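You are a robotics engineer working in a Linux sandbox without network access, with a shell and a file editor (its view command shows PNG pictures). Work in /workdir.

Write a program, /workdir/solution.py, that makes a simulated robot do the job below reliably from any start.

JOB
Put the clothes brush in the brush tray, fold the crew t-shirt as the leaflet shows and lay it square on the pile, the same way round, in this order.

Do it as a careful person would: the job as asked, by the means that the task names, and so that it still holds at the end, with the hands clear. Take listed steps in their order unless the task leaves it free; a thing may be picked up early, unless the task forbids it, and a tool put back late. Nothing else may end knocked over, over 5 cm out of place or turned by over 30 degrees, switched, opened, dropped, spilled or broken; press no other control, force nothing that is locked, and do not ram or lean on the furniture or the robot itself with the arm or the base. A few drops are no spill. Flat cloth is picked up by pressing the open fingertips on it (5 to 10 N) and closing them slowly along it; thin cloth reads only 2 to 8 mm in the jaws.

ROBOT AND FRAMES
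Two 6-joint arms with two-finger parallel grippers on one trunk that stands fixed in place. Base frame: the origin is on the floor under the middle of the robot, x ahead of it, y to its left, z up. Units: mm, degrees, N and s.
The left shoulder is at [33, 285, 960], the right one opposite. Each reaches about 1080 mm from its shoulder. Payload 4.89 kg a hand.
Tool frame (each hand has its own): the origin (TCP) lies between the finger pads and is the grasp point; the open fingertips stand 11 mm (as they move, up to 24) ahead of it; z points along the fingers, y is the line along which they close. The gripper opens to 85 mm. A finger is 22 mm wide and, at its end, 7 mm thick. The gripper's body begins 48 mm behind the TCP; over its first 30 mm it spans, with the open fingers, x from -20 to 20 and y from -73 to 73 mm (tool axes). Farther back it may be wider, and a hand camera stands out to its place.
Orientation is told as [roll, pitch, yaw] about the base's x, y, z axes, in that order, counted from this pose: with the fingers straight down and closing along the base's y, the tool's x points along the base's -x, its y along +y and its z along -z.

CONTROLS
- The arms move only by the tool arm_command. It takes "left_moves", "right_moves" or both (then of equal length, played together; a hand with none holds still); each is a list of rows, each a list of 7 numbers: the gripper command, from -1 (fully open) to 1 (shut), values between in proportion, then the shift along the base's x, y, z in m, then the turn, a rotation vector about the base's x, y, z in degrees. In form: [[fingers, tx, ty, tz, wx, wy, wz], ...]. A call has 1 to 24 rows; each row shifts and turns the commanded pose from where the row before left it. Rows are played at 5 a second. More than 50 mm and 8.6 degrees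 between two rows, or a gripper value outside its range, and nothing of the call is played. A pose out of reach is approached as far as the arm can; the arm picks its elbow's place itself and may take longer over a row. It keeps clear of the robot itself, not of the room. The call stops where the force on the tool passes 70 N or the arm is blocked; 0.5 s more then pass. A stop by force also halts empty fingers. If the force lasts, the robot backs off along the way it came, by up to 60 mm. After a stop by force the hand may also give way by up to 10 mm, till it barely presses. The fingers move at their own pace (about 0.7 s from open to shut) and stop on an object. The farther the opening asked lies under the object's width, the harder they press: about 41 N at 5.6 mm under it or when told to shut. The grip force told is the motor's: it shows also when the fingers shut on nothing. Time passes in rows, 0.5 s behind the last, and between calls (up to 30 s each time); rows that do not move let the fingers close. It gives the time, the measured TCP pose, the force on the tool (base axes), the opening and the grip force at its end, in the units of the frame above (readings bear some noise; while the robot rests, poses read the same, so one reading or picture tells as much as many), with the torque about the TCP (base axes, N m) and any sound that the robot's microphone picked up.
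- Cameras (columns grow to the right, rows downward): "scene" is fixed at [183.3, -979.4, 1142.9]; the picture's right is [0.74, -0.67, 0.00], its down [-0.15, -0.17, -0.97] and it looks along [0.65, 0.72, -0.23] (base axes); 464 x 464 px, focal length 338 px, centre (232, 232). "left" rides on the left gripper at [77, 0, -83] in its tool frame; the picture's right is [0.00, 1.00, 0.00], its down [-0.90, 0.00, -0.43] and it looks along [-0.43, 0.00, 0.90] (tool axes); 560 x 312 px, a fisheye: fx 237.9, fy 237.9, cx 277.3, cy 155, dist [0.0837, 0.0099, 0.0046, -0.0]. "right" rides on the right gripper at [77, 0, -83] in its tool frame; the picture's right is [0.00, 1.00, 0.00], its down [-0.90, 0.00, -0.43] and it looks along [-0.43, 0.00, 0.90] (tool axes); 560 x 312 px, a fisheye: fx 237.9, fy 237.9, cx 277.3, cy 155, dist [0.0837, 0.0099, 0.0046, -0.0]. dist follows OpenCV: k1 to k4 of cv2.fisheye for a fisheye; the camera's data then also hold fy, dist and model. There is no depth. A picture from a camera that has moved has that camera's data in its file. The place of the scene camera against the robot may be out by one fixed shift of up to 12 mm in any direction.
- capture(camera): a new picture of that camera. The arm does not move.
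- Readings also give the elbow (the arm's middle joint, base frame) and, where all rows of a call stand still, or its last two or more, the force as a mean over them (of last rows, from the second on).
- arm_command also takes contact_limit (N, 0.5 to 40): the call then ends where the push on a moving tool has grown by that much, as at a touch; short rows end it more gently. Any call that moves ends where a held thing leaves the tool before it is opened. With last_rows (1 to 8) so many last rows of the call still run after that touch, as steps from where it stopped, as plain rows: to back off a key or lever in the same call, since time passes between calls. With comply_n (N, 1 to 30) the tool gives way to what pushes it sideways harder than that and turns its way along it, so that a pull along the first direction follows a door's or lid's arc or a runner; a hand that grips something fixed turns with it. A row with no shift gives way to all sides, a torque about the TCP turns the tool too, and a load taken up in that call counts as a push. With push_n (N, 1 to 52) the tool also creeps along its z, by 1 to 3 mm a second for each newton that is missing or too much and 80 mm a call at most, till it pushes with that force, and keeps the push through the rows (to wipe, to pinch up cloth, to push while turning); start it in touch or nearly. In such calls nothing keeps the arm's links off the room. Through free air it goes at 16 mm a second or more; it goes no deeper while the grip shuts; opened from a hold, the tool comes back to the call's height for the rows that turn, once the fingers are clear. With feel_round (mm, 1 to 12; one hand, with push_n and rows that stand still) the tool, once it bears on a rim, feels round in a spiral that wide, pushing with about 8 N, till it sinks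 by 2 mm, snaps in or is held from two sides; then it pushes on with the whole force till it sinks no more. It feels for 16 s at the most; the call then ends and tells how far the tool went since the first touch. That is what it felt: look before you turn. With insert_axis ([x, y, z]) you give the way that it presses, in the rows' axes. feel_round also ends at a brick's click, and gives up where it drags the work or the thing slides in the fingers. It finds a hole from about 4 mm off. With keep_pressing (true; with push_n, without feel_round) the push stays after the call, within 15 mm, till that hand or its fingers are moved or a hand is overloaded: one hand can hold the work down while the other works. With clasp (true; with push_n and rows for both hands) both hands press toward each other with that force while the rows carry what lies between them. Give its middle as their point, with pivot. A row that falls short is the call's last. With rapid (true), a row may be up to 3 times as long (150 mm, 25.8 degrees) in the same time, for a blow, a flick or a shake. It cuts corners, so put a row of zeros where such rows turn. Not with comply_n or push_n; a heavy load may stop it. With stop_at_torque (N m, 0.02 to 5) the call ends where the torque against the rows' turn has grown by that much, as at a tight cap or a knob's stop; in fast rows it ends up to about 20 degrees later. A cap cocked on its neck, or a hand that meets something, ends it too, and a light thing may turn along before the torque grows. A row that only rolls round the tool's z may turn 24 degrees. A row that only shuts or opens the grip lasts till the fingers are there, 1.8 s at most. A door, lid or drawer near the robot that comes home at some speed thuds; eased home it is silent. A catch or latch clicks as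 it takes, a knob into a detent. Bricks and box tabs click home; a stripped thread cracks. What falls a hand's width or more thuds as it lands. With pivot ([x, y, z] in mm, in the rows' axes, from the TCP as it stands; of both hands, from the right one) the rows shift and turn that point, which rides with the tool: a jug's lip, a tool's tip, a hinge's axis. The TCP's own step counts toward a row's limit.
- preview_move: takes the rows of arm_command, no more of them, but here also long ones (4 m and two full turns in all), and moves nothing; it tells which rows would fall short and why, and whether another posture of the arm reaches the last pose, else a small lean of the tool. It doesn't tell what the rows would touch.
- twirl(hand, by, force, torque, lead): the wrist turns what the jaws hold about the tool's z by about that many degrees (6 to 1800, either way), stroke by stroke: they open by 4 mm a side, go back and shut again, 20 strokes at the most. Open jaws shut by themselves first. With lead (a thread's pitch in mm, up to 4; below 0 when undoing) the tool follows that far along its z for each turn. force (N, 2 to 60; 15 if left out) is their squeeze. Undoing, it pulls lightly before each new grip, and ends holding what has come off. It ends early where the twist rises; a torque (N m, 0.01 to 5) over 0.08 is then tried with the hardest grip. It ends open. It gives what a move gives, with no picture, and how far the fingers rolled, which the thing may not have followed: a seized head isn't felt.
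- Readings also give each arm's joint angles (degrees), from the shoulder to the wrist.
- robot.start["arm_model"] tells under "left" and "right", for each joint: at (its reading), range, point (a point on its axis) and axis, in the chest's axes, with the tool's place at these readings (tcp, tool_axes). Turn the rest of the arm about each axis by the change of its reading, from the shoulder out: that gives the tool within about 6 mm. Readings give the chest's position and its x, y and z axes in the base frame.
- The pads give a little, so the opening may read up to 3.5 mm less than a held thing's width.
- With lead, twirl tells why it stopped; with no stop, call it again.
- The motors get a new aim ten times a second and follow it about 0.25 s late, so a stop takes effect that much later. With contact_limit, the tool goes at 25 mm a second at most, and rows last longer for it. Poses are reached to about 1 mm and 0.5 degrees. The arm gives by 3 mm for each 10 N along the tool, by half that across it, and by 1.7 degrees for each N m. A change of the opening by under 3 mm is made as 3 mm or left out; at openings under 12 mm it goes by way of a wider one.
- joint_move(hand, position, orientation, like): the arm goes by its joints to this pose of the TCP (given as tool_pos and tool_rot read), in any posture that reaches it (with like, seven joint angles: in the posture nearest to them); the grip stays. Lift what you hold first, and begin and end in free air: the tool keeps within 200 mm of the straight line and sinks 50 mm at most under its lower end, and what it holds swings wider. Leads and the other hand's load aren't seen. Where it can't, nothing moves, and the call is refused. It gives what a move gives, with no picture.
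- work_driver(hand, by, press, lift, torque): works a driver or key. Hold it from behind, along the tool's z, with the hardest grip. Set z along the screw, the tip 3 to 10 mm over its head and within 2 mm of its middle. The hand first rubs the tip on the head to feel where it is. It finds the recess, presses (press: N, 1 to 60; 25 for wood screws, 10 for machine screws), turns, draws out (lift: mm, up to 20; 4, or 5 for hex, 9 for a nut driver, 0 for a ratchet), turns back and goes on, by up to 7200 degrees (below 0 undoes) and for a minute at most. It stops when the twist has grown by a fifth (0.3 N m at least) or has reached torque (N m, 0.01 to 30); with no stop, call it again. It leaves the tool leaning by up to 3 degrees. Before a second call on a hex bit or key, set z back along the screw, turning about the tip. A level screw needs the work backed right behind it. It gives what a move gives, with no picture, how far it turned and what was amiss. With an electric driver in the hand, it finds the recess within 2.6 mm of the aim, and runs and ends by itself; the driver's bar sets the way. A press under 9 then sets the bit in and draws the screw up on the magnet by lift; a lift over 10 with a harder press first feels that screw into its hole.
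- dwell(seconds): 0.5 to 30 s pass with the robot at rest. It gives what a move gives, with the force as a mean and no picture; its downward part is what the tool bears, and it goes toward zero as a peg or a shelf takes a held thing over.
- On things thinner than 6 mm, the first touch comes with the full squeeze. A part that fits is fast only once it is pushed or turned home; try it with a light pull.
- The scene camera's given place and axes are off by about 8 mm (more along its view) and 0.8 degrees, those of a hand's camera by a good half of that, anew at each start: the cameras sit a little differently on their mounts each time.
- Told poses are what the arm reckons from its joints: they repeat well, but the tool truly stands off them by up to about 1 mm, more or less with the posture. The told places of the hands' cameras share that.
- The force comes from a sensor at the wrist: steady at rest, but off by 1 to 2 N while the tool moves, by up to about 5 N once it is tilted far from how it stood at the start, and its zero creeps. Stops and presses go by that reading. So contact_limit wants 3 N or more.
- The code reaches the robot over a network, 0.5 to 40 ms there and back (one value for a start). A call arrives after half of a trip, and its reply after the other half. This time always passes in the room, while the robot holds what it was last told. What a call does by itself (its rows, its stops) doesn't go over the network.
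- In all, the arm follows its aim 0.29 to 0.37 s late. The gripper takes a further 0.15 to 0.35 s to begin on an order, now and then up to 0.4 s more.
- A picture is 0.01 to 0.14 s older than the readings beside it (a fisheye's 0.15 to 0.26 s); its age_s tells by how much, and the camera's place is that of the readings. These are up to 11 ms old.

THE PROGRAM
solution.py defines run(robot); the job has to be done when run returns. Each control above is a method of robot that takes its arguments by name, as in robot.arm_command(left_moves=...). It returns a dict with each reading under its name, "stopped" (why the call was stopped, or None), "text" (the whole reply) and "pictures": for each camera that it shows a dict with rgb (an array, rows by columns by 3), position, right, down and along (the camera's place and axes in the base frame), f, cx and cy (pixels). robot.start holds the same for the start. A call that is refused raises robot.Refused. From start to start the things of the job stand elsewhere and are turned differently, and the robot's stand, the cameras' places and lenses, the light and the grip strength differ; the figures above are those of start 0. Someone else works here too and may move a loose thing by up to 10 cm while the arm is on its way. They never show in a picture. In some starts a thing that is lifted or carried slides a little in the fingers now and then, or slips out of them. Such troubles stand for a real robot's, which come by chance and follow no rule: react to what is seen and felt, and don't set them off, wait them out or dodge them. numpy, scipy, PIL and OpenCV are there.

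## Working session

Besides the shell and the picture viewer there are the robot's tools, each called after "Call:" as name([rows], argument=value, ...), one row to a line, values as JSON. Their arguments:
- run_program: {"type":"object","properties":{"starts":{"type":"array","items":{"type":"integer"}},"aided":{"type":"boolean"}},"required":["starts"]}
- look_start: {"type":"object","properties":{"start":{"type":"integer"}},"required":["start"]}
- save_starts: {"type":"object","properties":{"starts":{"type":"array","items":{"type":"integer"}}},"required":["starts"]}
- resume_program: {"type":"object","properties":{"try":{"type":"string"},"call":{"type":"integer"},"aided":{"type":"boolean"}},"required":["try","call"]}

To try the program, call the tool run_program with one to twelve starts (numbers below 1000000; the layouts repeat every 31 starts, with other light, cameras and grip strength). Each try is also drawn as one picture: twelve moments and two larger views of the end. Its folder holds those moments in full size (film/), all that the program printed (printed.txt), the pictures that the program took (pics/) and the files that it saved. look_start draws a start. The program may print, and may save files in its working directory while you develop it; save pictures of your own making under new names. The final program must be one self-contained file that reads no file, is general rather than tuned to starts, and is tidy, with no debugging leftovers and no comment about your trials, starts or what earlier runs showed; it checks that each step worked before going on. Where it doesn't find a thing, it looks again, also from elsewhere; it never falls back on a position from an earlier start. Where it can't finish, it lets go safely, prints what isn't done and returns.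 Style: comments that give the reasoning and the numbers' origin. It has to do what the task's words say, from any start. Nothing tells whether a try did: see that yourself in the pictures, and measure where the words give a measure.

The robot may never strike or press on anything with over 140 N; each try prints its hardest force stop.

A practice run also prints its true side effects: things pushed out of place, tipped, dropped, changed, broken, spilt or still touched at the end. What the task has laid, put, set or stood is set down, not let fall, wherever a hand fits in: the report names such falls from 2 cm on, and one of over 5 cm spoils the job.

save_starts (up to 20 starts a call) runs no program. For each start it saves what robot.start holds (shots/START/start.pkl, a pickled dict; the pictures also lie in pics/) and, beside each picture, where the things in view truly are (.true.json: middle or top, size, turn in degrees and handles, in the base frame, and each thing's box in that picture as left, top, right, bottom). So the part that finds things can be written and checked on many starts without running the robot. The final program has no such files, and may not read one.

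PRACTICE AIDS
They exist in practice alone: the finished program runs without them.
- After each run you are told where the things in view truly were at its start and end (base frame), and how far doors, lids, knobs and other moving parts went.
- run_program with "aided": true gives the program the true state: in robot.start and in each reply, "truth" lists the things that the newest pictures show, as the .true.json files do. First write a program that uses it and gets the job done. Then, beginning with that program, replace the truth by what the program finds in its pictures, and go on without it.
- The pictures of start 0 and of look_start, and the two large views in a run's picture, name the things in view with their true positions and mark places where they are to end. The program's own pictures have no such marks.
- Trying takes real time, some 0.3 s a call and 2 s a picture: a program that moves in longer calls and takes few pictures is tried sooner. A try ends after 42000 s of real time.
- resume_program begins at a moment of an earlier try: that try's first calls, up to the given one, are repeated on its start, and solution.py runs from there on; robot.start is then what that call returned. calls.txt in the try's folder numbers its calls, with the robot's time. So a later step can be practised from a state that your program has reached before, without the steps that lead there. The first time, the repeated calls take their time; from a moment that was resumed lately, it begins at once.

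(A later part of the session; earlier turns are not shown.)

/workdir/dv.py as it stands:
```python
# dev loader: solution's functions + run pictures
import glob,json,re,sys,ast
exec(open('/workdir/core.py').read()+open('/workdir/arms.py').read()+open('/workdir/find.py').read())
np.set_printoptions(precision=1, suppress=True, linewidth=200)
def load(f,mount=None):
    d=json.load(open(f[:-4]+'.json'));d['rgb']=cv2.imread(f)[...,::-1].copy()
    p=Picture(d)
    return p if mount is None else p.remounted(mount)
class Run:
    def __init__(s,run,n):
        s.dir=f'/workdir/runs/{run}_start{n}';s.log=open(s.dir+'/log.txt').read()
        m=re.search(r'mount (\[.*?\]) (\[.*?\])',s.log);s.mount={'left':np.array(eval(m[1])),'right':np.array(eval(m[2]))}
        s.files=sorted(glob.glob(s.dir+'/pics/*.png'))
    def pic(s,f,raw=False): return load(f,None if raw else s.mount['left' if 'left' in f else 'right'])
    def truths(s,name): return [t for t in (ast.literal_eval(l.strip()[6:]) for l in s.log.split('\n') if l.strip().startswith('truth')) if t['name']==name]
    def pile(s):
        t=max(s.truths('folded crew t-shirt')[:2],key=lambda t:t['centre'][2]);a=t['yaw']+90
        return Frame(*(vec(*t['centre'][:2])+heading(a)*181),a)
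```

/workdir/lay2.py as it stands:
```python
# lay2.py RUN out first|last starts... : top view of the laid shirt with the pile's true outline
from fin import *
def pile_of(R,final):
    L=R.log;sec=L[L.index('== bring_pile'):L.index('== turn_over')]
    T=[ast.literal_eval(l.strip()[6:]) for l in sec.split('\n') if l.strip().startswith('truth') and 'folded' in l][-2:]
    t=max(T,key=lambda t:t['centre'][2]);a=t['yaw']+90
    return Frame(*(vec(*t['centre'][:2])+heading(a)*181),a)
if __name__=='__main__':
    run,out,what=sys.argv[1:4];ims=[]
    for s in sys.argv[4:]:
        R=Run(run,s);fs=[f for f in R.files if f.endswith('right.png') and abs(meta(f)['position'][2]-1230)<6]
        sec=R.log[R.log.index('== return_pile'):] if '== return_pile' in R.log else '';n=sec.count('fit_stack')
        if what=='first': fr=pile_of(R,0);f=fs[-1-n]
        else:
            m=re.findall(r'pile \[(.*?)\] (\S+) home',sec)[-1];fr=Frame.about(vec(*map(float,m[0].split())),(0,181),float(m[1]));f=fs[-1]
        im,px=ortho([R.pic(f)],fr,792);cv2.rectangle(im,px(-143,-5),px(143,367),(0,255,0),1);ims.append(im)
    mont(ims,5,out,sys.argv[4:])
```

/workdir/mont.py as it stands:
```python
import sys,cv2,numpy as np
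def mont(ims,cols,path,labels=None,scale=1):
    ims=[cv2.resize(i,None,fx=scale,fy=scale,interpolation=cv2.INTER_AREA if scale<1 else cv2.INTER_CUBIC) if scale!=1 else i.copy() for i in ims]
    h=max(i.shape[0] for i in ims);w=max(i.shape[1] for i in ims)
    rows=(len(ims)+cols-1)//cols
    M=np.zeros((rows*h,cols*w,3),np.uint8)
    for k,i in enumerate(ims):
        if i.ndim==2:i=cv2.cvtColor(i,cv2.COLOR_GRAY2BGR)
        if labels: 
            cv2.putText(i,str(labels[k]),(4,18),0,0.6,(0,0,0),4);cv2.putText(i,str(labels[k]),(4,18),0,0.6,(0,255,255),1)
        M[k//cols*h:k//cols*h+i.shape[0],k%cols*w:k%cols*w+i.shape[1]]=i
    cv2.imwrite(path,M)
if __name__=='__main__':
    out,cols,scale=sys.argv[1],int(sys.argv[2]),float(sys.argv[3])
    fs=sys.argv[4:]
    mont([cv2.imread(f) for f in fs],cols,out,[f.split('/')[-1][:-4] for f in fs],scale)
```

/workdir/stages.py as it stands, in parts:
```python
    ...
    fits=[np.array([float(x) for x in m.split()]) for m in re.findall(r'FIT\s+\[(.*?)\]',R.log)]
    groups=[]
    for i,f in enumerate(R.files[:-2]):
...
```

Call:
run_program(starts=[1209,1244,1272,1312,1348,1366,1418,1444,1479,1500,1543,1558], aided=true)

```text
start 1209: the program ran to its end; ended at 300 s after 250 calls; force stops 0; side effects: none; picture: runs/026_start1209/film.png
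truly, at the start (base frame, mm): clothes brush middle [821.0, -484.0, 796.0], turned -78.0 degrees; crew tray top [726.0, 347.0, 744.0], turned 8.0 degrees; orange crew t-shirt middle [845.0, 15.0, 749.0], its own corners (two of the hem, then the upper outer ends) [[927.0, -86.0, 775.0], [772.0, 81.0, 765.0], [892.0, -300.0, 741.0], [832.0, 367.0, 741.0]], the middle of its top edge [1032.0, 58.0, 742.0], 50% lying open; brush tray middle [726.0, 347.0, 751.0], turned 8.0 degrees
truly, at the end (base frame, mm): clothes brush middle [726.0, 342.0, 760.0], turned -173.0 degrees; crew tray top [723.0, 348.0, 744.0], turned 8.0 degrees; orange crew t-shirt middle [807.0, -493.0, 791.0], its own corners (two of the hem, then the upper outer ends) [[928.0, -444.0, 790.0], [972.0, -617.0, 790.0], [856.0, -444.0, 789.0], [907.0, -476.0, 797.0]], the middle of its top edge [994.0, -482.0, 781.0], 31% lying open

start 1244: the program ran to its end; ended at 17 s after 21 calls; force stops 0; side effects: none; picture: runs/026_start1244/film.png
truly, at the start (base frame, mm): clothes brush middle [848.0, -448.0, 796.0], turned -90.0 degrees; crew tray top [707.0, 310.0, 744.0], turned 8.0 degrees; orange crew t-shirt middle [845.0, 65.0, 749.0], its own corners (two of the hem, then the upper outer ends) [[927.0, -36.0, 775.0], [772.0, 131.0, 765.0], [892.0, -250.0, 741.0], [832.0, 417.0, 741.0]], the middle of its top edge [1032.0, 108.0, 742.0], 50% lying open; brush tray middle [707.0, 310.0, 751.0], turned 8.0 degrees; folded crew t-shirt middle [857.0, -462.0, 769.0], turned -101.0 degrees; folded crew t-shirt middle [861.0, -458.0, 749.0], turned -103.0 degrees
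truly, at the end (base frame, mm): clothes brush middle [848.0, -448.0, 796.0], turned -90.0 degrees; crew tray top [707.0, 310.0, 744.0], turned 8.0 degrees; orange crew t-shirt middle [845.0, 65.0, 749.0], its own corners (two of the hem, then the upper outer ends) [[927.0, -36.0, 775.0], [772.0, 131.0, 765.0], [892.0, -250.0, 741.0], [832.0, 417.0, 741.0]], the middle of its top edge [1032.0, 108.0, 742.0], 50% lying open
Not done: tray not found

start 1272: the program ran to its end; ended at 304 s after 256 calls; force stops 0; side effects: none; picture: runs/026_start1272/film.png
truly, at the start (base frame, mm): clothes brush middle [838.0, -384.0, 796.0], turned -85.0 degrees; crew tray top [698.0, 391.0, 744.0], turned -21.0 degrees; orange crew t-shirt middle [845.0, 115.0, 749.0], its own corners (two of the hem, then the upper outer ends) [[927.0, 14.0, 775.0], [772.0, 181.0, 765.0], [892.0, -200.0, 741.0], [832.0, 467.0, 741.0]], the middle of its top edge [1032.0, 158.0, 742.0], 50% lying open; brush tray middle [698.0, 391.0, 751.0], turned -21.0 degrees; folded crew t-shirt middle [848.0, -397.0, 769.0], turned -95.0 degrees; folded crew t-shirt middle [853.0, -399.0, 749.0], turned -98.0 degrees
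truly, at the end (base frame, mm): clothes brush middle [692.0, 383.0, 760.0], turned 163.0 degrees; crew tray top [693.0, 393.0, 744.0], turned -21.0 degrees; orange crew t-shirt middle [819.0, -388.0, 791.0], its own corners (two of the hem, then the upper outer ends) [[946.0, -317.0, 785.0], [963.0, -517.0, 790.0], [873.0, -377.0, 784.0], [916.0, -400.0, 793.0]], the middle of its top edge [1005.0, -385.0, 781.0], 30% lying open

start 1312: the program ran to its end; ended at 309 s after 253 calls; force stops 0; side effects: none; picture: runs/026_start1312/film.png
truly, at the start (base frame, mm): clothes brush middle [876.0, -371.0, 796.0], turned -83.0 degrees; crew tray top [755.0, 383.0, 744.0], turned -20.0 degrees; orange crew t-shirt middle [895.0, 115.0, 749.0], its own corners (two of the hem, then the upper outer ends) [[977.0, 14.0, 775.0], [822.0, 181.0, 765.0], [942.0, -200.0, 741.0], [882.0, 467.0, 741.0]], the middle of its top edge [1082.0, 158.0, 742.0], 50% lying open; folded crew t-shirt middle [886.0, -384.0, 769.0], turned -94.0 degrees; folded crew t-shirt middle [891.0, -385.0, 749.0], turned -96.0 degrees; brush tray middle [755.0, 383.0, 751.0], turned -20.0 degrees
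truly, at the end (base frame, mm): clothes brush middle [754.0, 372.0, 760.0], turned 162.0 degrees; crew tray top [757.0, 383.0, 744.0], turned -20.0 degrees; orange crew t-shirt middle [858.0, -383.0, 792.0], its own corners (two of the hem, then the upper outer ends) [[966.0, -312.0, 792.0], [997.0, -489.0, 786.0], [927.0, -367.0, 785.0], [964.0, -410.0, 792.0]], the middle of its top edge [1051.0, -403.0, 781.0], 30% lying open

start 1348: the program ran to its end; ended at 296 s after 250 calls; force stops 0; side effects: none; picture: runs/026_start1348/film.png
truly, at the start (base frame, mm): clothes brush middle [850.0, -349.0, 796.0], turned -70.0 degrees; crew tray top [696.0, 421.0, 744.0], turned 18.0 degrees; orange crew t-shirt middle [845.0, 165.0, 749.0], its own corners (two of the hem, then the upper outer ends) [[927.0, 64.0, 775.0], [772.0, 231.0, 765.0], [892.0, -150.0, 741.0], [832.0, 517.0, 741.0]], the middle of its top edge [1032.0, 208.0, 742.0], 50% lying open; brush tray middle [696.0, 421.0, 751.0], turned 18.0 degrees; folded crew t-shirt middle [864.0, -359.0, 769.0], turned -81.0 degrees; folded crew t-shirt middle [866.0, -346.0, 749.0], turned -84.0 degrees
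truly, at the end (base frame, mm): clothes brush middle [699.0, 415.0, 760.0], turned -161.0 degrees; crew tray top [694.0, 424.0, 744.0], turned 18.0 degrees; orange crew t-shirt middle [857.0, -372.0, 790.0], its own corners (two of the hem, then the upper outer ends) [[960.0, -253.0, 785.0], [1005.0, -468.0, 781.0], [1031.0, -441.0, 783.0], [932.0, -359.0, 792.0]], the middle of its top edge [1026.0, -311.0, 781.0], 32% lying open

start 1366: the program ran to its end; ended at 297 s after 251 calls; force stops 0; side effects: none; picture: runs/026_start1366/film.png
truly, at the start (base frame, mm): clothes brush middle [843.0, -310.0, 796.0], turned -86.0 degrees; crew tray top [677.0, 456.0, 744.0], turned -1.0 degrees; orange crew t-shirt middle [845.0, 215.0, 749.0], its own corners (two of the hem, then the upper outer ends) [[927.0, 114.0, 775.0], [772.0, 281.0, 765.0], [892.0, -100.0, 741.0], [833.0, 567.0, 741.0]], the middle of its top edge [1032.0, 258.0, 742.0], 50% lying open; brush tray middle [677.0, 456.0, 751.0], turned -1.0 degrees; folded crew t-shirt middle [853.0, -323.0, 769.0], turned -96.0 degrees; folded crew t-shirt middle [858.0, -325.0, 749.0], turned -99.0 degrees
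truly, at the end (base frame, mm): clothes brush middle [682.0, 447.0, 760.0], turned -179.0 degrees; crew tray top [679.0, 457.0, 744.0], turned -1.0 degrees; orange crew t-shirt middle [826.0, -316.0, 792.0], its own corners (two of the hem, then the upper outer ends) [[970.0, -216.0, 784.0], [955.0, -416.0, 789.0], [903.0, -318.0, 788.0], [920.0, -330.0, 799.0]], the middle of its top edge [1012.0, -328.0, 781.0], 30% lying open

start 1418: the program ran to its end; ended at 311 s after 250 calls; force stops 0; side effects: none; picture: runs/026_start1418/film.png
truly, at the start (base frame, mm): clothes brush middle [876.0, -315.0, 796.0], turned -75.0 degrees; crew tray top [746.0, 529.0, 744.0], turned -17.0 degrees; orange crew t-shirt middle [895.0, 215.0, 749.0], its own corners (two of the hem, then the upper outer ends) [[977.0, 114.0, 775.0], [822.0, 281.0, 765.0], [942.0, -100.0, 741.0], [883.0, 567.0, 741.0]], the middle of its top edge [1082.0, 258.0, 742.0], 50% lying open; folded crew t-shirt middle [888.0, -327.0, 769.0], turned -86.0 degrees; folded crew t-shirt middle [892.0, -319.0, 749.0], turned -89.0 degrees; brush tray middle [746.0, 529.0, 751.0], turned -17.0 degrees
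truly, at the end (base frame, mm): clothes brush middle [743.0, 522.0, 760.0], turned 164.0 degrees; crew tray top [744.0, 533.0, 744.0], turned -17.0 degrees; orange crew t-shirt middle [861.0, -329.0, 792.0], its own corners (two of the hem, then the upper outer ends) [[966.0, -252.0, 788.0], [1026.0, -392.0, 786.0], [928.0, -299.0, 784.0], [959.0, -309.0, 798.0]], the middle of its top edge [1045.0, -309.0, 781.0], 30% lying open

start 1444: the program ran to its end; ended at 302 s after 251 calls; force stops 0; side effects: none; picture: runs/026_start1444/film.png
truly, at the start (base frame, mm): clothes brush middle [852.0, -478.0, 796.0], turned -81.0 degrees; crew tray top [727.0, 351.0, 744.0], turned 7.0 degrees; orange crew t-shirt middle [845.0, 15.0, 749.0], its own corners (two of the hem, then the upper outer ends) [[927.0, -86.0, 775.0], [772.0, 81.0, 765.0], [892.0, -300.0, 741.0], [832.0, 367.0, 741.0]], the middle of its top edge [1032.0, 58.0, 742.0], 50% lying open; brush tray middle [727.0, 351.0, 751.0], turned 7.0 degrees; folded crew t-shirt middle [863.0, -491.0, 769.0], turned -92.0 degrees; folded crew t-shirt middle [868.0, -490.0, 749.0], turned -94.0 degrees
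truly, at the end (base frame, mm): clothes brush middle [733.0, 342.0, 760.0], turned -172.0 degrees; crew tray top [726.0, 353.0, 744.0], turned 7.0 degrees; orange crew t-shirt middle [839.0, -486.0, 792.0], its own corners (two of the hem, then the upper outer ends) [[965.0, -405.0, 789.0], [986.0, -581.0, 784.0], [918.0, -474.0, 786.0], [935.0, -497.0, 800.0]], the middle of its top edge [1022.0, -468.0, 781.0], 30% lying open

start 1479: the program ran to its end; ended at 313 s after 256 calls; force stops 0; side effects: none; picture: runs/026_start1479/film.png
truly, at the start (base frame, mm): clothes brush middle [836.0, -458.0, 796.0], turned -83.0 degrees; crew tray top [679.0, 296.0, 744.0], turned -5.0 degrees; orange crew t-shirt middle [845.0, 65.0, 749.0], its own corners (two of the hem, then the upper outer ends) [[927.0, -36.0, 775.0], [772.0, 131.0, 765.0], [892.0, -250.0, 741.0], [832.0, 417.0, 741.0]], the middle of its top edge [1032.0, 108.0, 742.0], 50% lying open; brush tray middle [679.0, 296.0, 751.0], turned -5.0 degrees; folded crew t-shirt middle [846.0, -472.0, 769.0], turned -94.0 degrees; folded crew t-shirt middle [851.0, -473.0, 749.0], turned -97.0 degrees
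truly, at the end (base frame, mm): clothes brush middle [679.0, 283.0, 760.0], turned 174.0 degrees; crew tray top [681.0, 296.0, 744.0], turned -5.0 degrees; orange crew t-shirt middle [822.0, -467.0, 790.0], its own corners (two of the hem, then the upper outer ends) [[953.0, -408.0, 786.0], [979.0, -570.0, 781.0], [890.0, -426.0, 786.0], [920.0, -477.0, 800.0]], the middle of its top edge [1008.0, -481.0, 781.0], 29% lying open

start 1500: the program ran to its end; ended at 323 s after 267 calls; force stops 0; side effects: none; picture: runs/026_start1500/film.png
truly, at the start (base frame, mm): clothes brush middle [833.0, -392.0, 796.0], turned -69.0 degrees; crew tray top [722.0, 433.0, 744.0], turned -9.0 degrees; orange crew t-shirt middle [845.0, 115.0, 749.0], its own corners (two of the hem, then the upper outer ends) [[927.0, 14.0, 775.0], [772.0, 181.0, 765.0], [892.0, -200.0, 741.0], [832.0, 467.0, 741.0]], the middle of its top edge [1032.0, 158.0, 742.0], 50% lying open; brush tray middle [722.0, 433.0, 751.0], turned -9.0 degrees
truly, at the end (base frame, mm): clothes brush middle [721.0, 422.0, 760.0], turned 171.0 degrees; crew tray top [724.0, 434.0, 744.0], turned -9.0 degrees; orange crew t-shirt middle [822.0, -409.0, 792.0], its own corners (two of the hem, then the upper outer ends) [[923.0, -326.0, 786.0], [978.0, -448.0, 782.0], [891.0, -384.0, 798.0], [921.0, -395.0, 789.0]], the middle of its top edge [1006.0, -372.0, 781.0], 30% lying open

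start 1543: the program ran to its end; ended at 302 s after 252 calls; force stops 0; side effects: none; picture: runs/026_start1543/film.png
truly, at the start (base frame, mm): clothes brush middle [855.0, -376.0, 796.0], turned -80.0 degrees; crew tray top [707.0, 481.0, 744.0], turned -3.0 degrees; orange crew t-shirt middle [845.0, 165.0, 749.0], its own corners (two of the hem, then the upper outer ends) [[927.0, 64.0, 775.0], [772.0, 231.0, 765.0], [892.0, -150.0, 741.0], [832.0, 517.0, 741.0]], the middle of its top edge [1032.0, 208.0, 742.0], 50% lying open; brush tray middle [707.0, 481.0, 751.0], turned -3.0 degrees; folded crew t-shirt middle [866.0, -388.0, 769.0], turned -91.0 degrees; folded crew t-shirt middle [871.0, -386.0, 749.0], turned -93.0 degrees
truly, at the end (base frame, mm): clothes brush middle [713.0, 474.0, 760.0], turned 178.0 degrees; crew tray top [710.0, 483.0, 744.0], turned -3.0 degrees; orange crew t-shirt middle [840.0, -394.0, 791.0], its own corners (two of the hem, then the upper outer ends) [[958.0, -303.0, 785.0], [988.0, -502.0, 785.0], [911.0, -381.0, 785.0], [938.0, -414.0, 796.0]], the middle of its top edge [1028.0, -392.0, 781.0], 31% lying open

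start 1558: the program ran to its end; ended at 308 s after 252 calls; force stops 0; side effects: none; picture: runs/026_start1558/film.png
truly, at the start (base frame, mm): clothes brush middle [807.0, -301.0, 796.0], turned -76.0 degrees; crew tray top [690.0, 407.0, 744.0], turned -2.0 degrees; orange crew t-shirt middle [845.0, 215.0, 749.0], its own corners (two of the hem, then the upper outer ends) [[927.0, 114.0, 775.0], [772.0, 281.0, 765.0], [892.0, -100.0, 741.0], [833.0, 567.0, 741.0]], the middle of its top edge [1032.0, 258.0, 742.0], 50% lying open; brush tray middle [690.0, 407.0, 751.0], turned -2.0 degrees; folded crew t-shirt middle [819.0, -313.0, 769.0], turned -87.0 degrees; folded crew t-shirt middle [823.0, -307.0, 749.0], turned -90.0 degrees
truly, at the end (base frame, mm): clothes brush middle [697.0, 397.0, 760.0], turned 179.0 degrees; crew tray top [692.0, 405.0, 744.0], turned -2.0 degrees; orange crew t-shirt middle [793.0, -308.0, 791.0], its own corners (two of the hem, then the upper outer ends) [[918.0, -218.0, 792.0], [953.0, -381.0, 786.0], [839.0, -261.0, 785.0], [896.0, -293.0, 785.0]], the middle of its top edge [980.0, -302.0, 781.0], 30% lying open
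```

```bash
cd /workdir; S="1209 1272 1312 1348 1366 1418 1444 1479 1500 1543 1558"; for s in $S; do echo "== $s $(head -1 runs/026_start$s/log.txt)"; grep -E "FIT|T at|print at|!off|!ref" runs/026_start$s/log.txt | cut -c1-150; done; python lay2.py 026 /tmp/a.png last $S
```

```text
== 1209 {'sweep': 0, 'slant': 60, 'cuff': -66, 'toe': 4}
   !off [27. 24. 21. 18. 15. 11.  8.  5.  2.  1.  4.  7. 11. 14.] stopped in row 12 (right hand): the force on the tool changed by as much as was aske
   !off [25. 22. 18. 15. 12.  9.  6.  3.  1.  4.  7. 10. 13. 16.] stopped in row 11 (left hand): the force on the tool changed by as much as was asked
  FIT   [737.9 469.   91.7 248.2 246.7 681.2] seen 0.66 good 0.66
  T at [348.  146.2]
  FIT   [ 730.9  464.9   91.   150.5  132.3 -239.   685.1    8.     0. ] seen 0.54 good 0.53
  FIT   [1012.7  489.1   77.8  151.7  123.1 -228.8  690.3   14.1    8.3] seen 0.95 good 0.89
  FIT   [ 997.2  487.7   77.7  153.   123.9 -129.3 -162.3  682.5  691.6] seen 0.99 good 0.97
  FIT   [ 747.3  526.9   92.8  153.1  127.1 -131.3 -162.6  685.5  694.3] seen 0.99 good 0.98
  FIT   [ 743.4  505.    94.6  153.1  153.8 -132.1 -149.1  363.1  357. ] seen 0.99 good 0.98
  print at [-12.   4.] 0.5
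== 1272 {'sweep': 0, 'slant': 30, 'cuff': -66, 'toe': 0}
   !off [27. 24. 21. 18. 14. 11.  8.  5.  2.  1.  4.  8. 11. 14.] stopped in row 12 (right hand): the force on the tool changed by as much as was aske
   !off [25. 22. 19. 16. 13. 10.  7.  4.  2.  4.  7. 10. 13. 16.] stopped in row 11 (left hand): the force on the tool changed by as much as was asked
  FIT   [737.9 495.   92.2 249.4 248.2 681. ] seen 0.67 good 0.67
  T at [349.8 146.4]
  FIT   [ 738.6  492.6   92.1  133.7  143.8 -239.   683.1    8.     0. ] seen 0.56 good 0.49
  FIT   [1011.3  524.1   77.8  132.8  136.7 -232.3  689.    11.7    5.3] seen 0.93 good 0.79
  FIT   [ 998.8  520.2   77.4  133.6  138.1 -142.5 -136.   683.4  690.8] seen 0.98 good 0.9
  FIT   [ 760.2  554.9   89.3  134.1  140.7 -140.8 -137.2  684.8  692.4] seen 0.99 good 0.97
  FIT   [ 760.3  511.3   89.   136.5  145.3 -142.4 -140.6  355.9  357.5] seen 0.99 good 0.98
  print at [-19.7   7. ] 2.999999999999999
== 1312 {'sweep': 45, 'slant': 30, 'cuff': -66, 'toe': 4}
   !off [26. 23. 20. 17. 14. 11.  8.  5.  2.  2.  5.  8. 11. 14.] stopped in row 12 (right hand): the force on the tool changed by as much as was aske
   !off [26. 23. 20. 16. 13. 10.  7.  4.  1.  3.  6.  9. 12. 15.] stopped in row 11 (left hand): the force on the tool changed by as much as was asked
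  FIT   [751.  502.7  90.5 250.6 250.5 669.7] seen 0.58 good 0.56
  T at [342.7 143.7]
  FIT   [ 731.4  499.7   91.2  147.1  147.9 -239.   669.1    8.     0. ] seen 0.5 good 0.46
  FIT   [1029.1  528.5   78.3  152.3  144.2 -227.7  669.6   10.3    6.8] seen 0.86 good 0.68
  FIT   [1009.1  528.    78.8  154.6  145.7 -120.5 -142.   665.6  673.1] seen 0.97 good 0.86
  FIT   [ 790.7  604.    91.8  155.8  145.8 -118.8 -144.7  668.3  676.2] seen 0.99 good 0.94
  FIT   [ 789.4  475.7   93.2  161.1  158.6 -122.4 -135.2  368.9  359.4] seen 0.99 good 0.96
  print at [ 4. -4.] -1.0
== 1348 {'sweep': 0, 'slant': 60, 'cuff': -80, 'toe': 8}
   !off [28. 24. 21. 18. 15. 12.  9.  6.  2.  1.  4.  7. 10. 13.] stopped in row 12 (right hand): the force on the tool changed by as much as was aske
   !off [24. 21. 17. 14. 11.  8.  5.  2.  2.  5.  8. 11. 14. 17.] stopped in row 11 (left hand): the force on the tool changed by as much as was asked
  FIT   [739.2 515.   91.7 248.6 249.5 679.7] seen 0.66 good 0.66
  T at [351.7 141.7]
  FIT   [ 731.   515.2   92.4  134.8  151.4 -239.   684.8    8.     0. ] seen 0.56 good 0.54
  FIT   [1012.5  549.6   78.2  134.   143.1 -230.   688.7   12.8    6.2] seen 0.94 good 0.76
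  FIT   [ 996.4  545.7   77.8  138.3  143.8 -135.9 -131.1  684.3  689.9] seen 0.99 good 0.97
  FIT   [ 753.5  557.3   89.9  141.8  142.9 -133.1 -132.4  687.3  690.6] seen 1.0 good 1.0
  FIT   [ 757.4  503.8   89.2  143.2  144.8 -133.9 -135.2  361.4  357.2] seen 1.0 good 0.99
  print at [-12.    0.6] 3.5
== 1366 {'sweep': 45, 'slant': 60, 'cuff': -80, 'toe': 0}
   !off [27. 24. 21. 18. 15. 12.  8.  5.  2.  1.  4.  7. 10. 14.] stopped in row 12 (right hand): the force on the tool changed by as much as was aske
   !off [25. 22. 19. 16. 13. 10.  7.  4.  2.  4.  7. 10. 13. 16.] stopped in row 12 (left hand): the force on the tool changed by as much as was asked
  FIT   [746.  552.3  91.7 249.4 244.2 679.7] seen 0.64 good 0.64
  T at [344.8 145. ]
  FIT   [ 741.7  551.1   91.9  125.2  146.7 -239.   680.4    8.     0. ] seen 0.57 good 0.46
  FIT   [1015.3  584.3   77.6  123.   139.6 -236.8  686.9   12.1    5.2] seen 0.93 good 0.76
  FIT   [1000.   582.    77.3  126.   140.2 -137.9 -127.4  680.7  688.8] seen 0.99 good 0.88
  FIT   [ 757.4  556.2   89.5  130.1  138.8 -134.2 -128.8  683.6  687.4] seen 1.0 good 0.99
  FIT   [ 758.8  506.6   89.1  136.2  140.4 -137.2 -134.7  361.2  358.9] seen 1.0 good 0.98
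  print at [-8.   0.4] 2.5
== 1418 {'sweep': 0, 'slant': 30, 'cuff': -80, 'toe': 4}
   !off [27. 23. 20. 17. 14. 11.  8.  5.  2.  2.  5.  8. 11. 14.] stopped in row 12 (right hand): the force on the tool changed by as much as was aske
   !off [26. 22. 19. 16. 13. 10.  7.  4.  1.  3.  6.  9. 12. 15.] stopped in row 12 (left hand): the force on the tool changed by as much as was asked
  FIT   [752.  546.   88.6 253.2 257.1 671.3] seen 0.57 good 0.55
  T at [345.5 135.8]
  FIT   [ 723.1  544.7   89.6  140.6  164.8 -239.   674.8    8.     0. ] seen 0.47 good 0.46
  FIT   [1038.6  575.7   79.7  145.1  156.7 -220.7  678.2   10.3   10.2] seen 0.89 good 0.73
  FIT   [1022.9  574.4   79.8  148.6  155.6 -128.8 -123.5  677.5  685.2] seen 0.98 good 0.91
  FIT   [ 802.2  609.6   90.   149.   157.5 -125.6 -128.2  680.1  687. ] seen 0.98 good 0.96
  FIT   [ 804.2  478.9   89.1  148.8  157.1 -126.1 -129.1  361.6  352.4] seen 1.0 good 0.99
  print at [-5.9  2.3] 1.9999999999999991
== 1444 {'sweep': 45, 'slant': 30, 'cuff': -80, 'toe': 8}
   !off [26. 23. 20. 17. 14. 11.  8.  5.  2.  2.  5.  8. 11. 14.] stopped in row 12 (right hand): the force on the tool changed by as much as was aske
   !off [24. 21. 18. 15. 12.  8.  5.  2.  1.  4.  7. 11. 14. 17.] stopped in row 12 (left hand): the force on the tool changed by as much as was asked
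  FIT   [737.  466.8  92.  248.6 246.2 679.7] seen 0.66 good 0.66
  T at [348.3 145.8]
  FIT   [ 733.3  461.5   92.4  130.1  140.2 -239.   678.4    8.     0. ] seen 0.56 good 0.46
  FIT   [1004.2  495.8   78.5  129.1  136.8 -235.9  684.3   10.4    2.2] seen 0.91 good 0.73
  FIT   [ 995.7  492.3   77.9  131.   137.5 -150.8 -142.8  674.8  687.8] seen 0.99 good 0.89
  FIT   [ 771.9  525.5   89.3  131.9  139.9 -148.6 -143.7  678.8  688.9] seen 1.0 good 0.94
  FIT   [ 772.2  502.8   89.2  137.   144.4 -151.6 -147.6  359.3  354.9] seen 1.0 good 0.98
  print at [-21.9   3.2] 4.0
== 1479 {'sweep': 0, 'slant': 60, 'cuff': -54, 'toe': 0}
   !off [28. 25. 21. 18. 15. 12.  9.  6.  3.  2.  4.  7. 10. 13.] stopped in row 12 (right hand): the force on the tool changed by as much as was aske
   !off [25. 22. 19. 16. 13. 10.  6.  3.  0.  3.  6.  9. 12. 16.] stopped in row 12 (left hand): the force on the tool changed by as much as was asked
  FIT   [747.7 501.   91.4 249.9 245.9 684.7] seen 0.66 good 0.66
  T at [341.9 147.3]
  FIT   [ 743.7  496.3   91.8  144.   149.9 -239.   685.4    8.     0. ] seen 0.57 good 0.55
  FIT   [1011.2  527.6   77.9  145.1  141.9 -235.5  688.8   13.1    6.9] seen 0.95 good 0.8
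  FIT   [ 995.2  523.6   77.5  147.4  143.1 -124.5 -138.1  682.6  688.3] seen 0.99 good 0.96
  FIT   [ 743.3  553.1   90.8  146.9  145.2 -123.3 -136.8  683.5  688.5] seen 1.0 good 1.0
  FIT   [ 749.1  512.2   88.7  154.1  155.6 -126.7 -136.   359.9  353. ] seen 0.93 good 0.84
  print at [-5.9  2.3] 1.9999999999999991
== 1500 {'sweep': 45, 'slant': 60, 'cuff': -54, 'toe': 4}
   !off [27.  1.] stopped in row 2 (right hand): the held thing left the tool; the commanded pose is now the measured one [832.6, -390.6, 863.6] -0.0,
   !off [27. 24. 20. 17. 14. 11.  8.  5.  2.  2.  5.  8. 11. 14.] stopped in row 12 (right hand): the force on the tool changed by as much as was aske
   !off [26. 22. 19. 16. 13. 10.  7.  4.  1.  3.  6.  9. 12. 15.] stopped in row 11 (left hand): the force on the tool changed by as much as was asked
  FIT   [747.6 493.5  91.5 253.6 251.6 675.5] seen 0.66 good 0.66
  T at [340.7 140.7]
  FIT   [ 742.8  491.5   91.5  143.3  154.3 -239.   679.6    8.     0. ] seen 0.56 good 0.56
  FIT   [1017.1  523.5   77.8  140.8  143.2 -231.4  684.8   12.3    5.4] seen 0.95 good 0.81
  FIT   [1003.6  519.8   77.3  142.6  143.4 -130.9 -132.2  679.   687.2] seen 0.99 good 0.96
  FIT   [ 751.1  558.5   90.   143.8  145.5 -128.  -131.   682.5  688.1] seen 1.0 good 1.0
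  FIT   [ 753.   502.2   88.7  146.5  151.2 -129.4 -131.   358.4  358.5] seen 0.99 good 0.99
  print at [-4.1 -1.8] 2.5
== 1543 {'sweep': 0, 'slant': 30, 'cuff': -54, 'toe': 8}
   !off [27. 24. 21. 18. 14. 11.  8.  5.  2.  1.  4.  8. 11. 14.] stopped in row 12 (right hand): the force on the tool changed by as much as was aske
   !off [26. 23. 19. 16. 13. 10.  7.  4.  1.  3.  6.  9. 12. 15.] stopped in row 11 (left hand): the force on the tool changed by as much as was asked
  FIT   [741.  489.1  91.3 245.5 252.  674.4] seen 0.66 good 0.65
  T at [351.2 134.9]
  FIT   [ 746.2  490.4   91.8  145.6  134.2 -239.   683.5    8.     0. ] seen 0.56 good 0.52
  FIT   [1016.   517.    77.2  143.   126.3 -232.1  688.8   11.9    6.7] seen 0.95 good 0.88
  FIT   [1000.7  515.2   77.5  143.3  128.3 -128.1 -162.7  682.3  691.1] seen 0.99 good 0.96
  FIT   [ 749.3  556.4   92.7  143.6  130.5 -128.4 -164.3  685.4  693.1] seen 0.98 good 0.95
  FIT   [ 743.4  507.6   95.8  142.1  148.7 -132.3 -149.2  369.9  355.8] seen 0.99 good 0.97
  print at [-2.  2.] 0.5
== 1558 {'sweep': 45, 'slant': 30, 'cuff': -54, 'toe': 0}
   !off [27. 24. 21. 18. 15. 12.  9.  5.  3.  2.  4.  7. 10. 14.] stopped in row 12 (right hand): the force on the tool changed by as much as was aske
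   !off [19. 16. 13. 10.  6.  3.  1.  3.  6.  9. 12. 16. 19. 22.] stopped in row 10 (left hand): the force on the tool changed by as much as was asked
  FIT   [749.  550.6  90.7 251.5 254.7 678.8] seen 0.64 good 0.63
  T at [344.2 141.5]
  FIT   [ 748.9  546.    91.   147.6  143.3 -239.   678.1    8.     0. ] seen 0.55 good 0.54
  FIT   [1015.9  571.2   77.3  147.8  135.4 -230.2  682.4   11.     7.7] seen 0.93 good 0.79
  FIT   [1007.6  567.8   76.9  149.2  135.7 -126.8 -156.3  674.2  684.4] seen 0.97 good 0.93
  FIT   [ 745.5  557.    92.6  148.5  137.7 -125.2 -159.8  675.   684.8] seen 0.97 good 0.93
  FIT   [ 750.9  499.6   93.2  148.3  156.2 -128.8 -145.3  365.   349.9] seen 0.98 good 0.92
  print at [-0.  2.] -1.0
```

View /tmp/a.png

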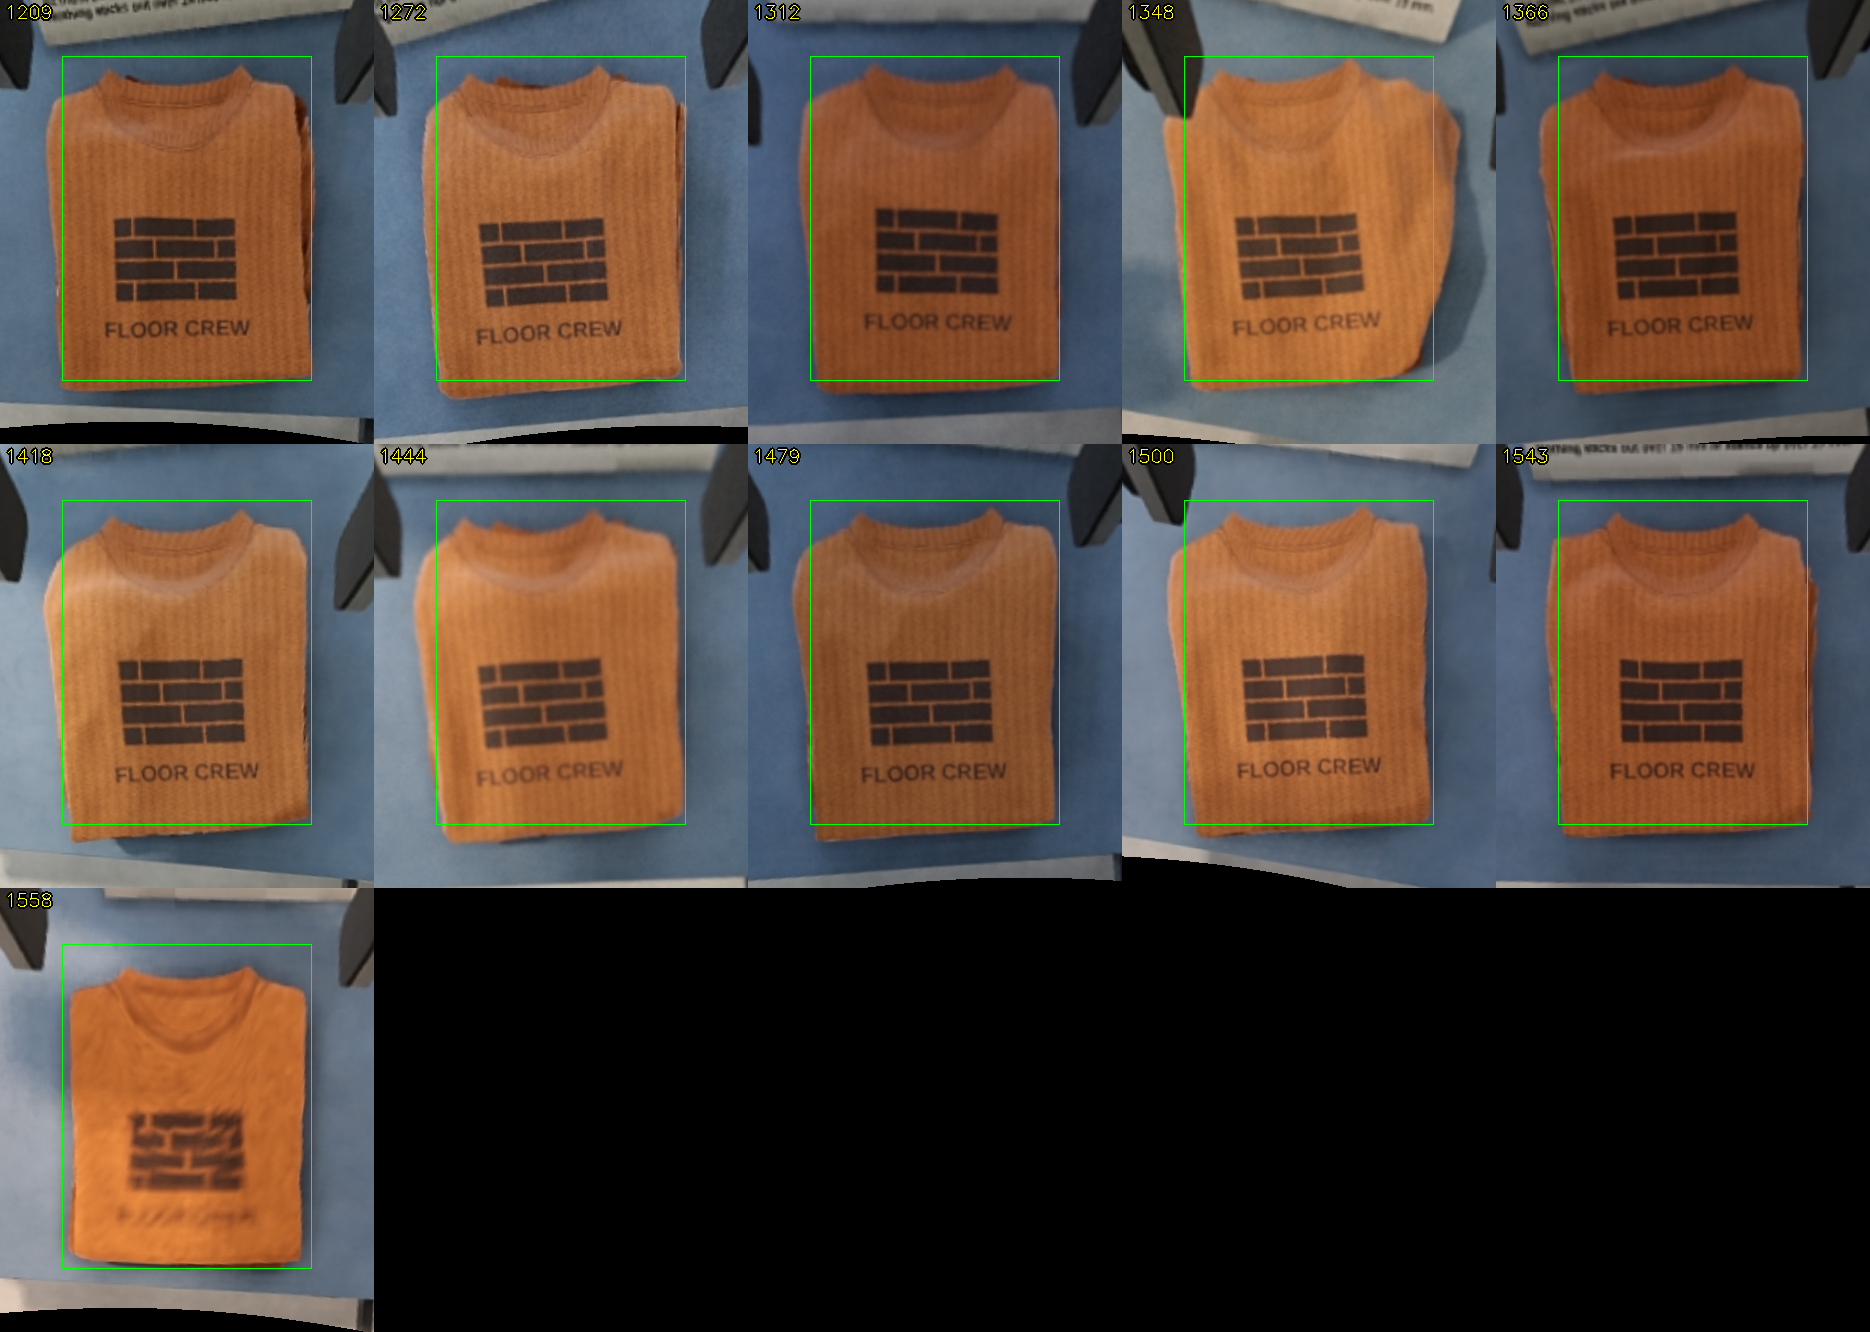

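```bash
cd /workdir && SC=2 python stages.py 026 /tmp/a.png 3,5 1209 1272 1312 1348 1366 1418 1444 1479 1500 1543 1558 2>&1 | tail -3; cat fin.py hm2.py; cat runs/026_start1244/log.txt; ls runs/026_start1244/pics | grep png | tr '\n' ' '
```

```text
    p=fits[k];fr=Frame(*p[:3]);pts=at(fr(u,v),TABLE+(6,6,9,9,13)[k])
                                                    ~~~~~~~~~~~~^^^
IndexError: tuple index out of range
# fin.py RUN out what starts... ; what: lay (top view after lay-down with the pile's outline), hem
import sys,glob,json,re
from dv import *
from mont import mont
def ortho(pics,fr,z,u0=-215,u1=215,v0=-70,v1=440,mm=1.15):
    u,v=np.meshgrid(np.arange(u0,u1,mm),np.arange(v0,v1,mm));P=at(fr(u,v),z)
    out=np.zeros(P.shape,np.uint8);best=np.full(u.shape,1e9)
    for p in pics:
        d=np.linalg.norm(P-p.eye,axis=-1)+1e4*~unhidden(p,P);m=d<best
        im=np.nan_to_num(p.sample(p.data['rgb'].astype(np.float32),P));out[m]=np.clip(im,0,255)[m];best[m]=d[m]
    out=out[...,::-1].copy()
    return out,lambda a,b:(int((a-u0)/mm),int((b-v0)/mm))
def lastpile(R):
    t=max(R.truths('folded crew t-shirt')[-2:],key=lambda t:t['centre'][2]);a=t['yaw']+90
    return Frame(*(vec(*t['centre'][:2])+heading(a)*181),a)
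def meta(f): return json.load(open(f[:-4]+'.json'))
if __name__=='__main__':
    run,out,what=sys.argv[1:4];ims=[];lab=[]
    for s in sys.argv[4:]:
        R=Run(run,s)
        if what=='lay':
            fs=[f for f in R.files if f.endswith('right.png') and abs(meta(f)['position'][2]-1230)<6]
            fr=lastpile(R);im,px=ortho([R.pic(fs[int(sys.argv[0] and -1)])],fr,790)
            cv2.rectangle(im,px(-143,-5),px(143,367),(0,255,0),1)
        else:
            sec=R.log[R.log.index('== fold_hem'):];p=[float(x) for x in re.search(r'FIT\s+\[(.*?)\]',sec)[1].split()]
            prs=[(a,b) for a,b,c in zip(R.files,R.files[1:],R.files[2:]) if a.endswith('left.png') and b.endswith('right.png') and c.endswith('scene.png') and meta(a)['position'][2]>1270]
            im,px=ortho([R.pic(f) for f in prs[{'hem':3,'strip':2}[what]]],Frame(*p[:3]),755,*(() if what=='hem' else (-215,215,-90,680,1.5)))
            if what=='hem': cv2.rectangle(im,px(-143,0),px(143,365),(0,255,0),1)
        ims.append(im);lab.append(s)
    mont(ims,5,out,lab)
# hm2.py RUN out which starts... ; which = 0 first inspection, 1 second
from hm import *
from lay2 import pile_of
run,out=sys.argv[1:3];ims=[];lab=[]
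for s in sys.argv[3:]:
    s,_,k=s.partition(':');k=int(k or 0)
    R=Run(run,s);fs=[f for f in R.files if f.endswith('right.png') and abs(meta(f)['position'][2]-1060)<20 and abs(meta(f)['along'][1])>0.1][-8:]
    n=R.log.count('inspected');fs=fs[-4*n:][4*k:4*k+4]
    H,u,v=sweep([R.pic(f) for f in fs],pile_of(R,0))
    m=(abs(u)<125)&(v>50)&(v<345);h=H[m]-779
    print(s,k,'pct 10,50,90,98,100',np.percentile(h,[10,50,90,98,100]))
    ims.append(paint(H,u,v,779));lab.append(s+':'+str(k))
mont(ims,5,out,lab)
{'sweep': 45, 'slant': 60, 'cuff': -66, 'toe': 8}
Not done: tray not found
000_left.png 000_right.png 000_scene.png 002_left.png 003_right.png 006_left.png 007_right.png 009_left.png 010_right.png 012_left.png 013_right.png 016_left.png 017_right.png 019_left.png 020_right.png 022_left.png 023_right.png 
```

```bash
cd /workdir && sed -i 's/TABLE+(6,6,9,9,13)\[k\]/TABLE+(6,6,9,9,13)[k]/; s/^    groups=\[\]/    fits=[f for f in fits if len(f)>6];groups=[]/' stages.py && SC=2 python stages.py 026 /tmp/a.png 3,4 1209 1272 1312 1348 1366 1418 1444 1479 1500 1543 1558 2>&1 | tail -3; python mont.py /tmp/b.png 2 1.5 runs/026_start1244/pics/{009_left,012_left,016_left,019_left}.png
```

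```text
(no output)
```

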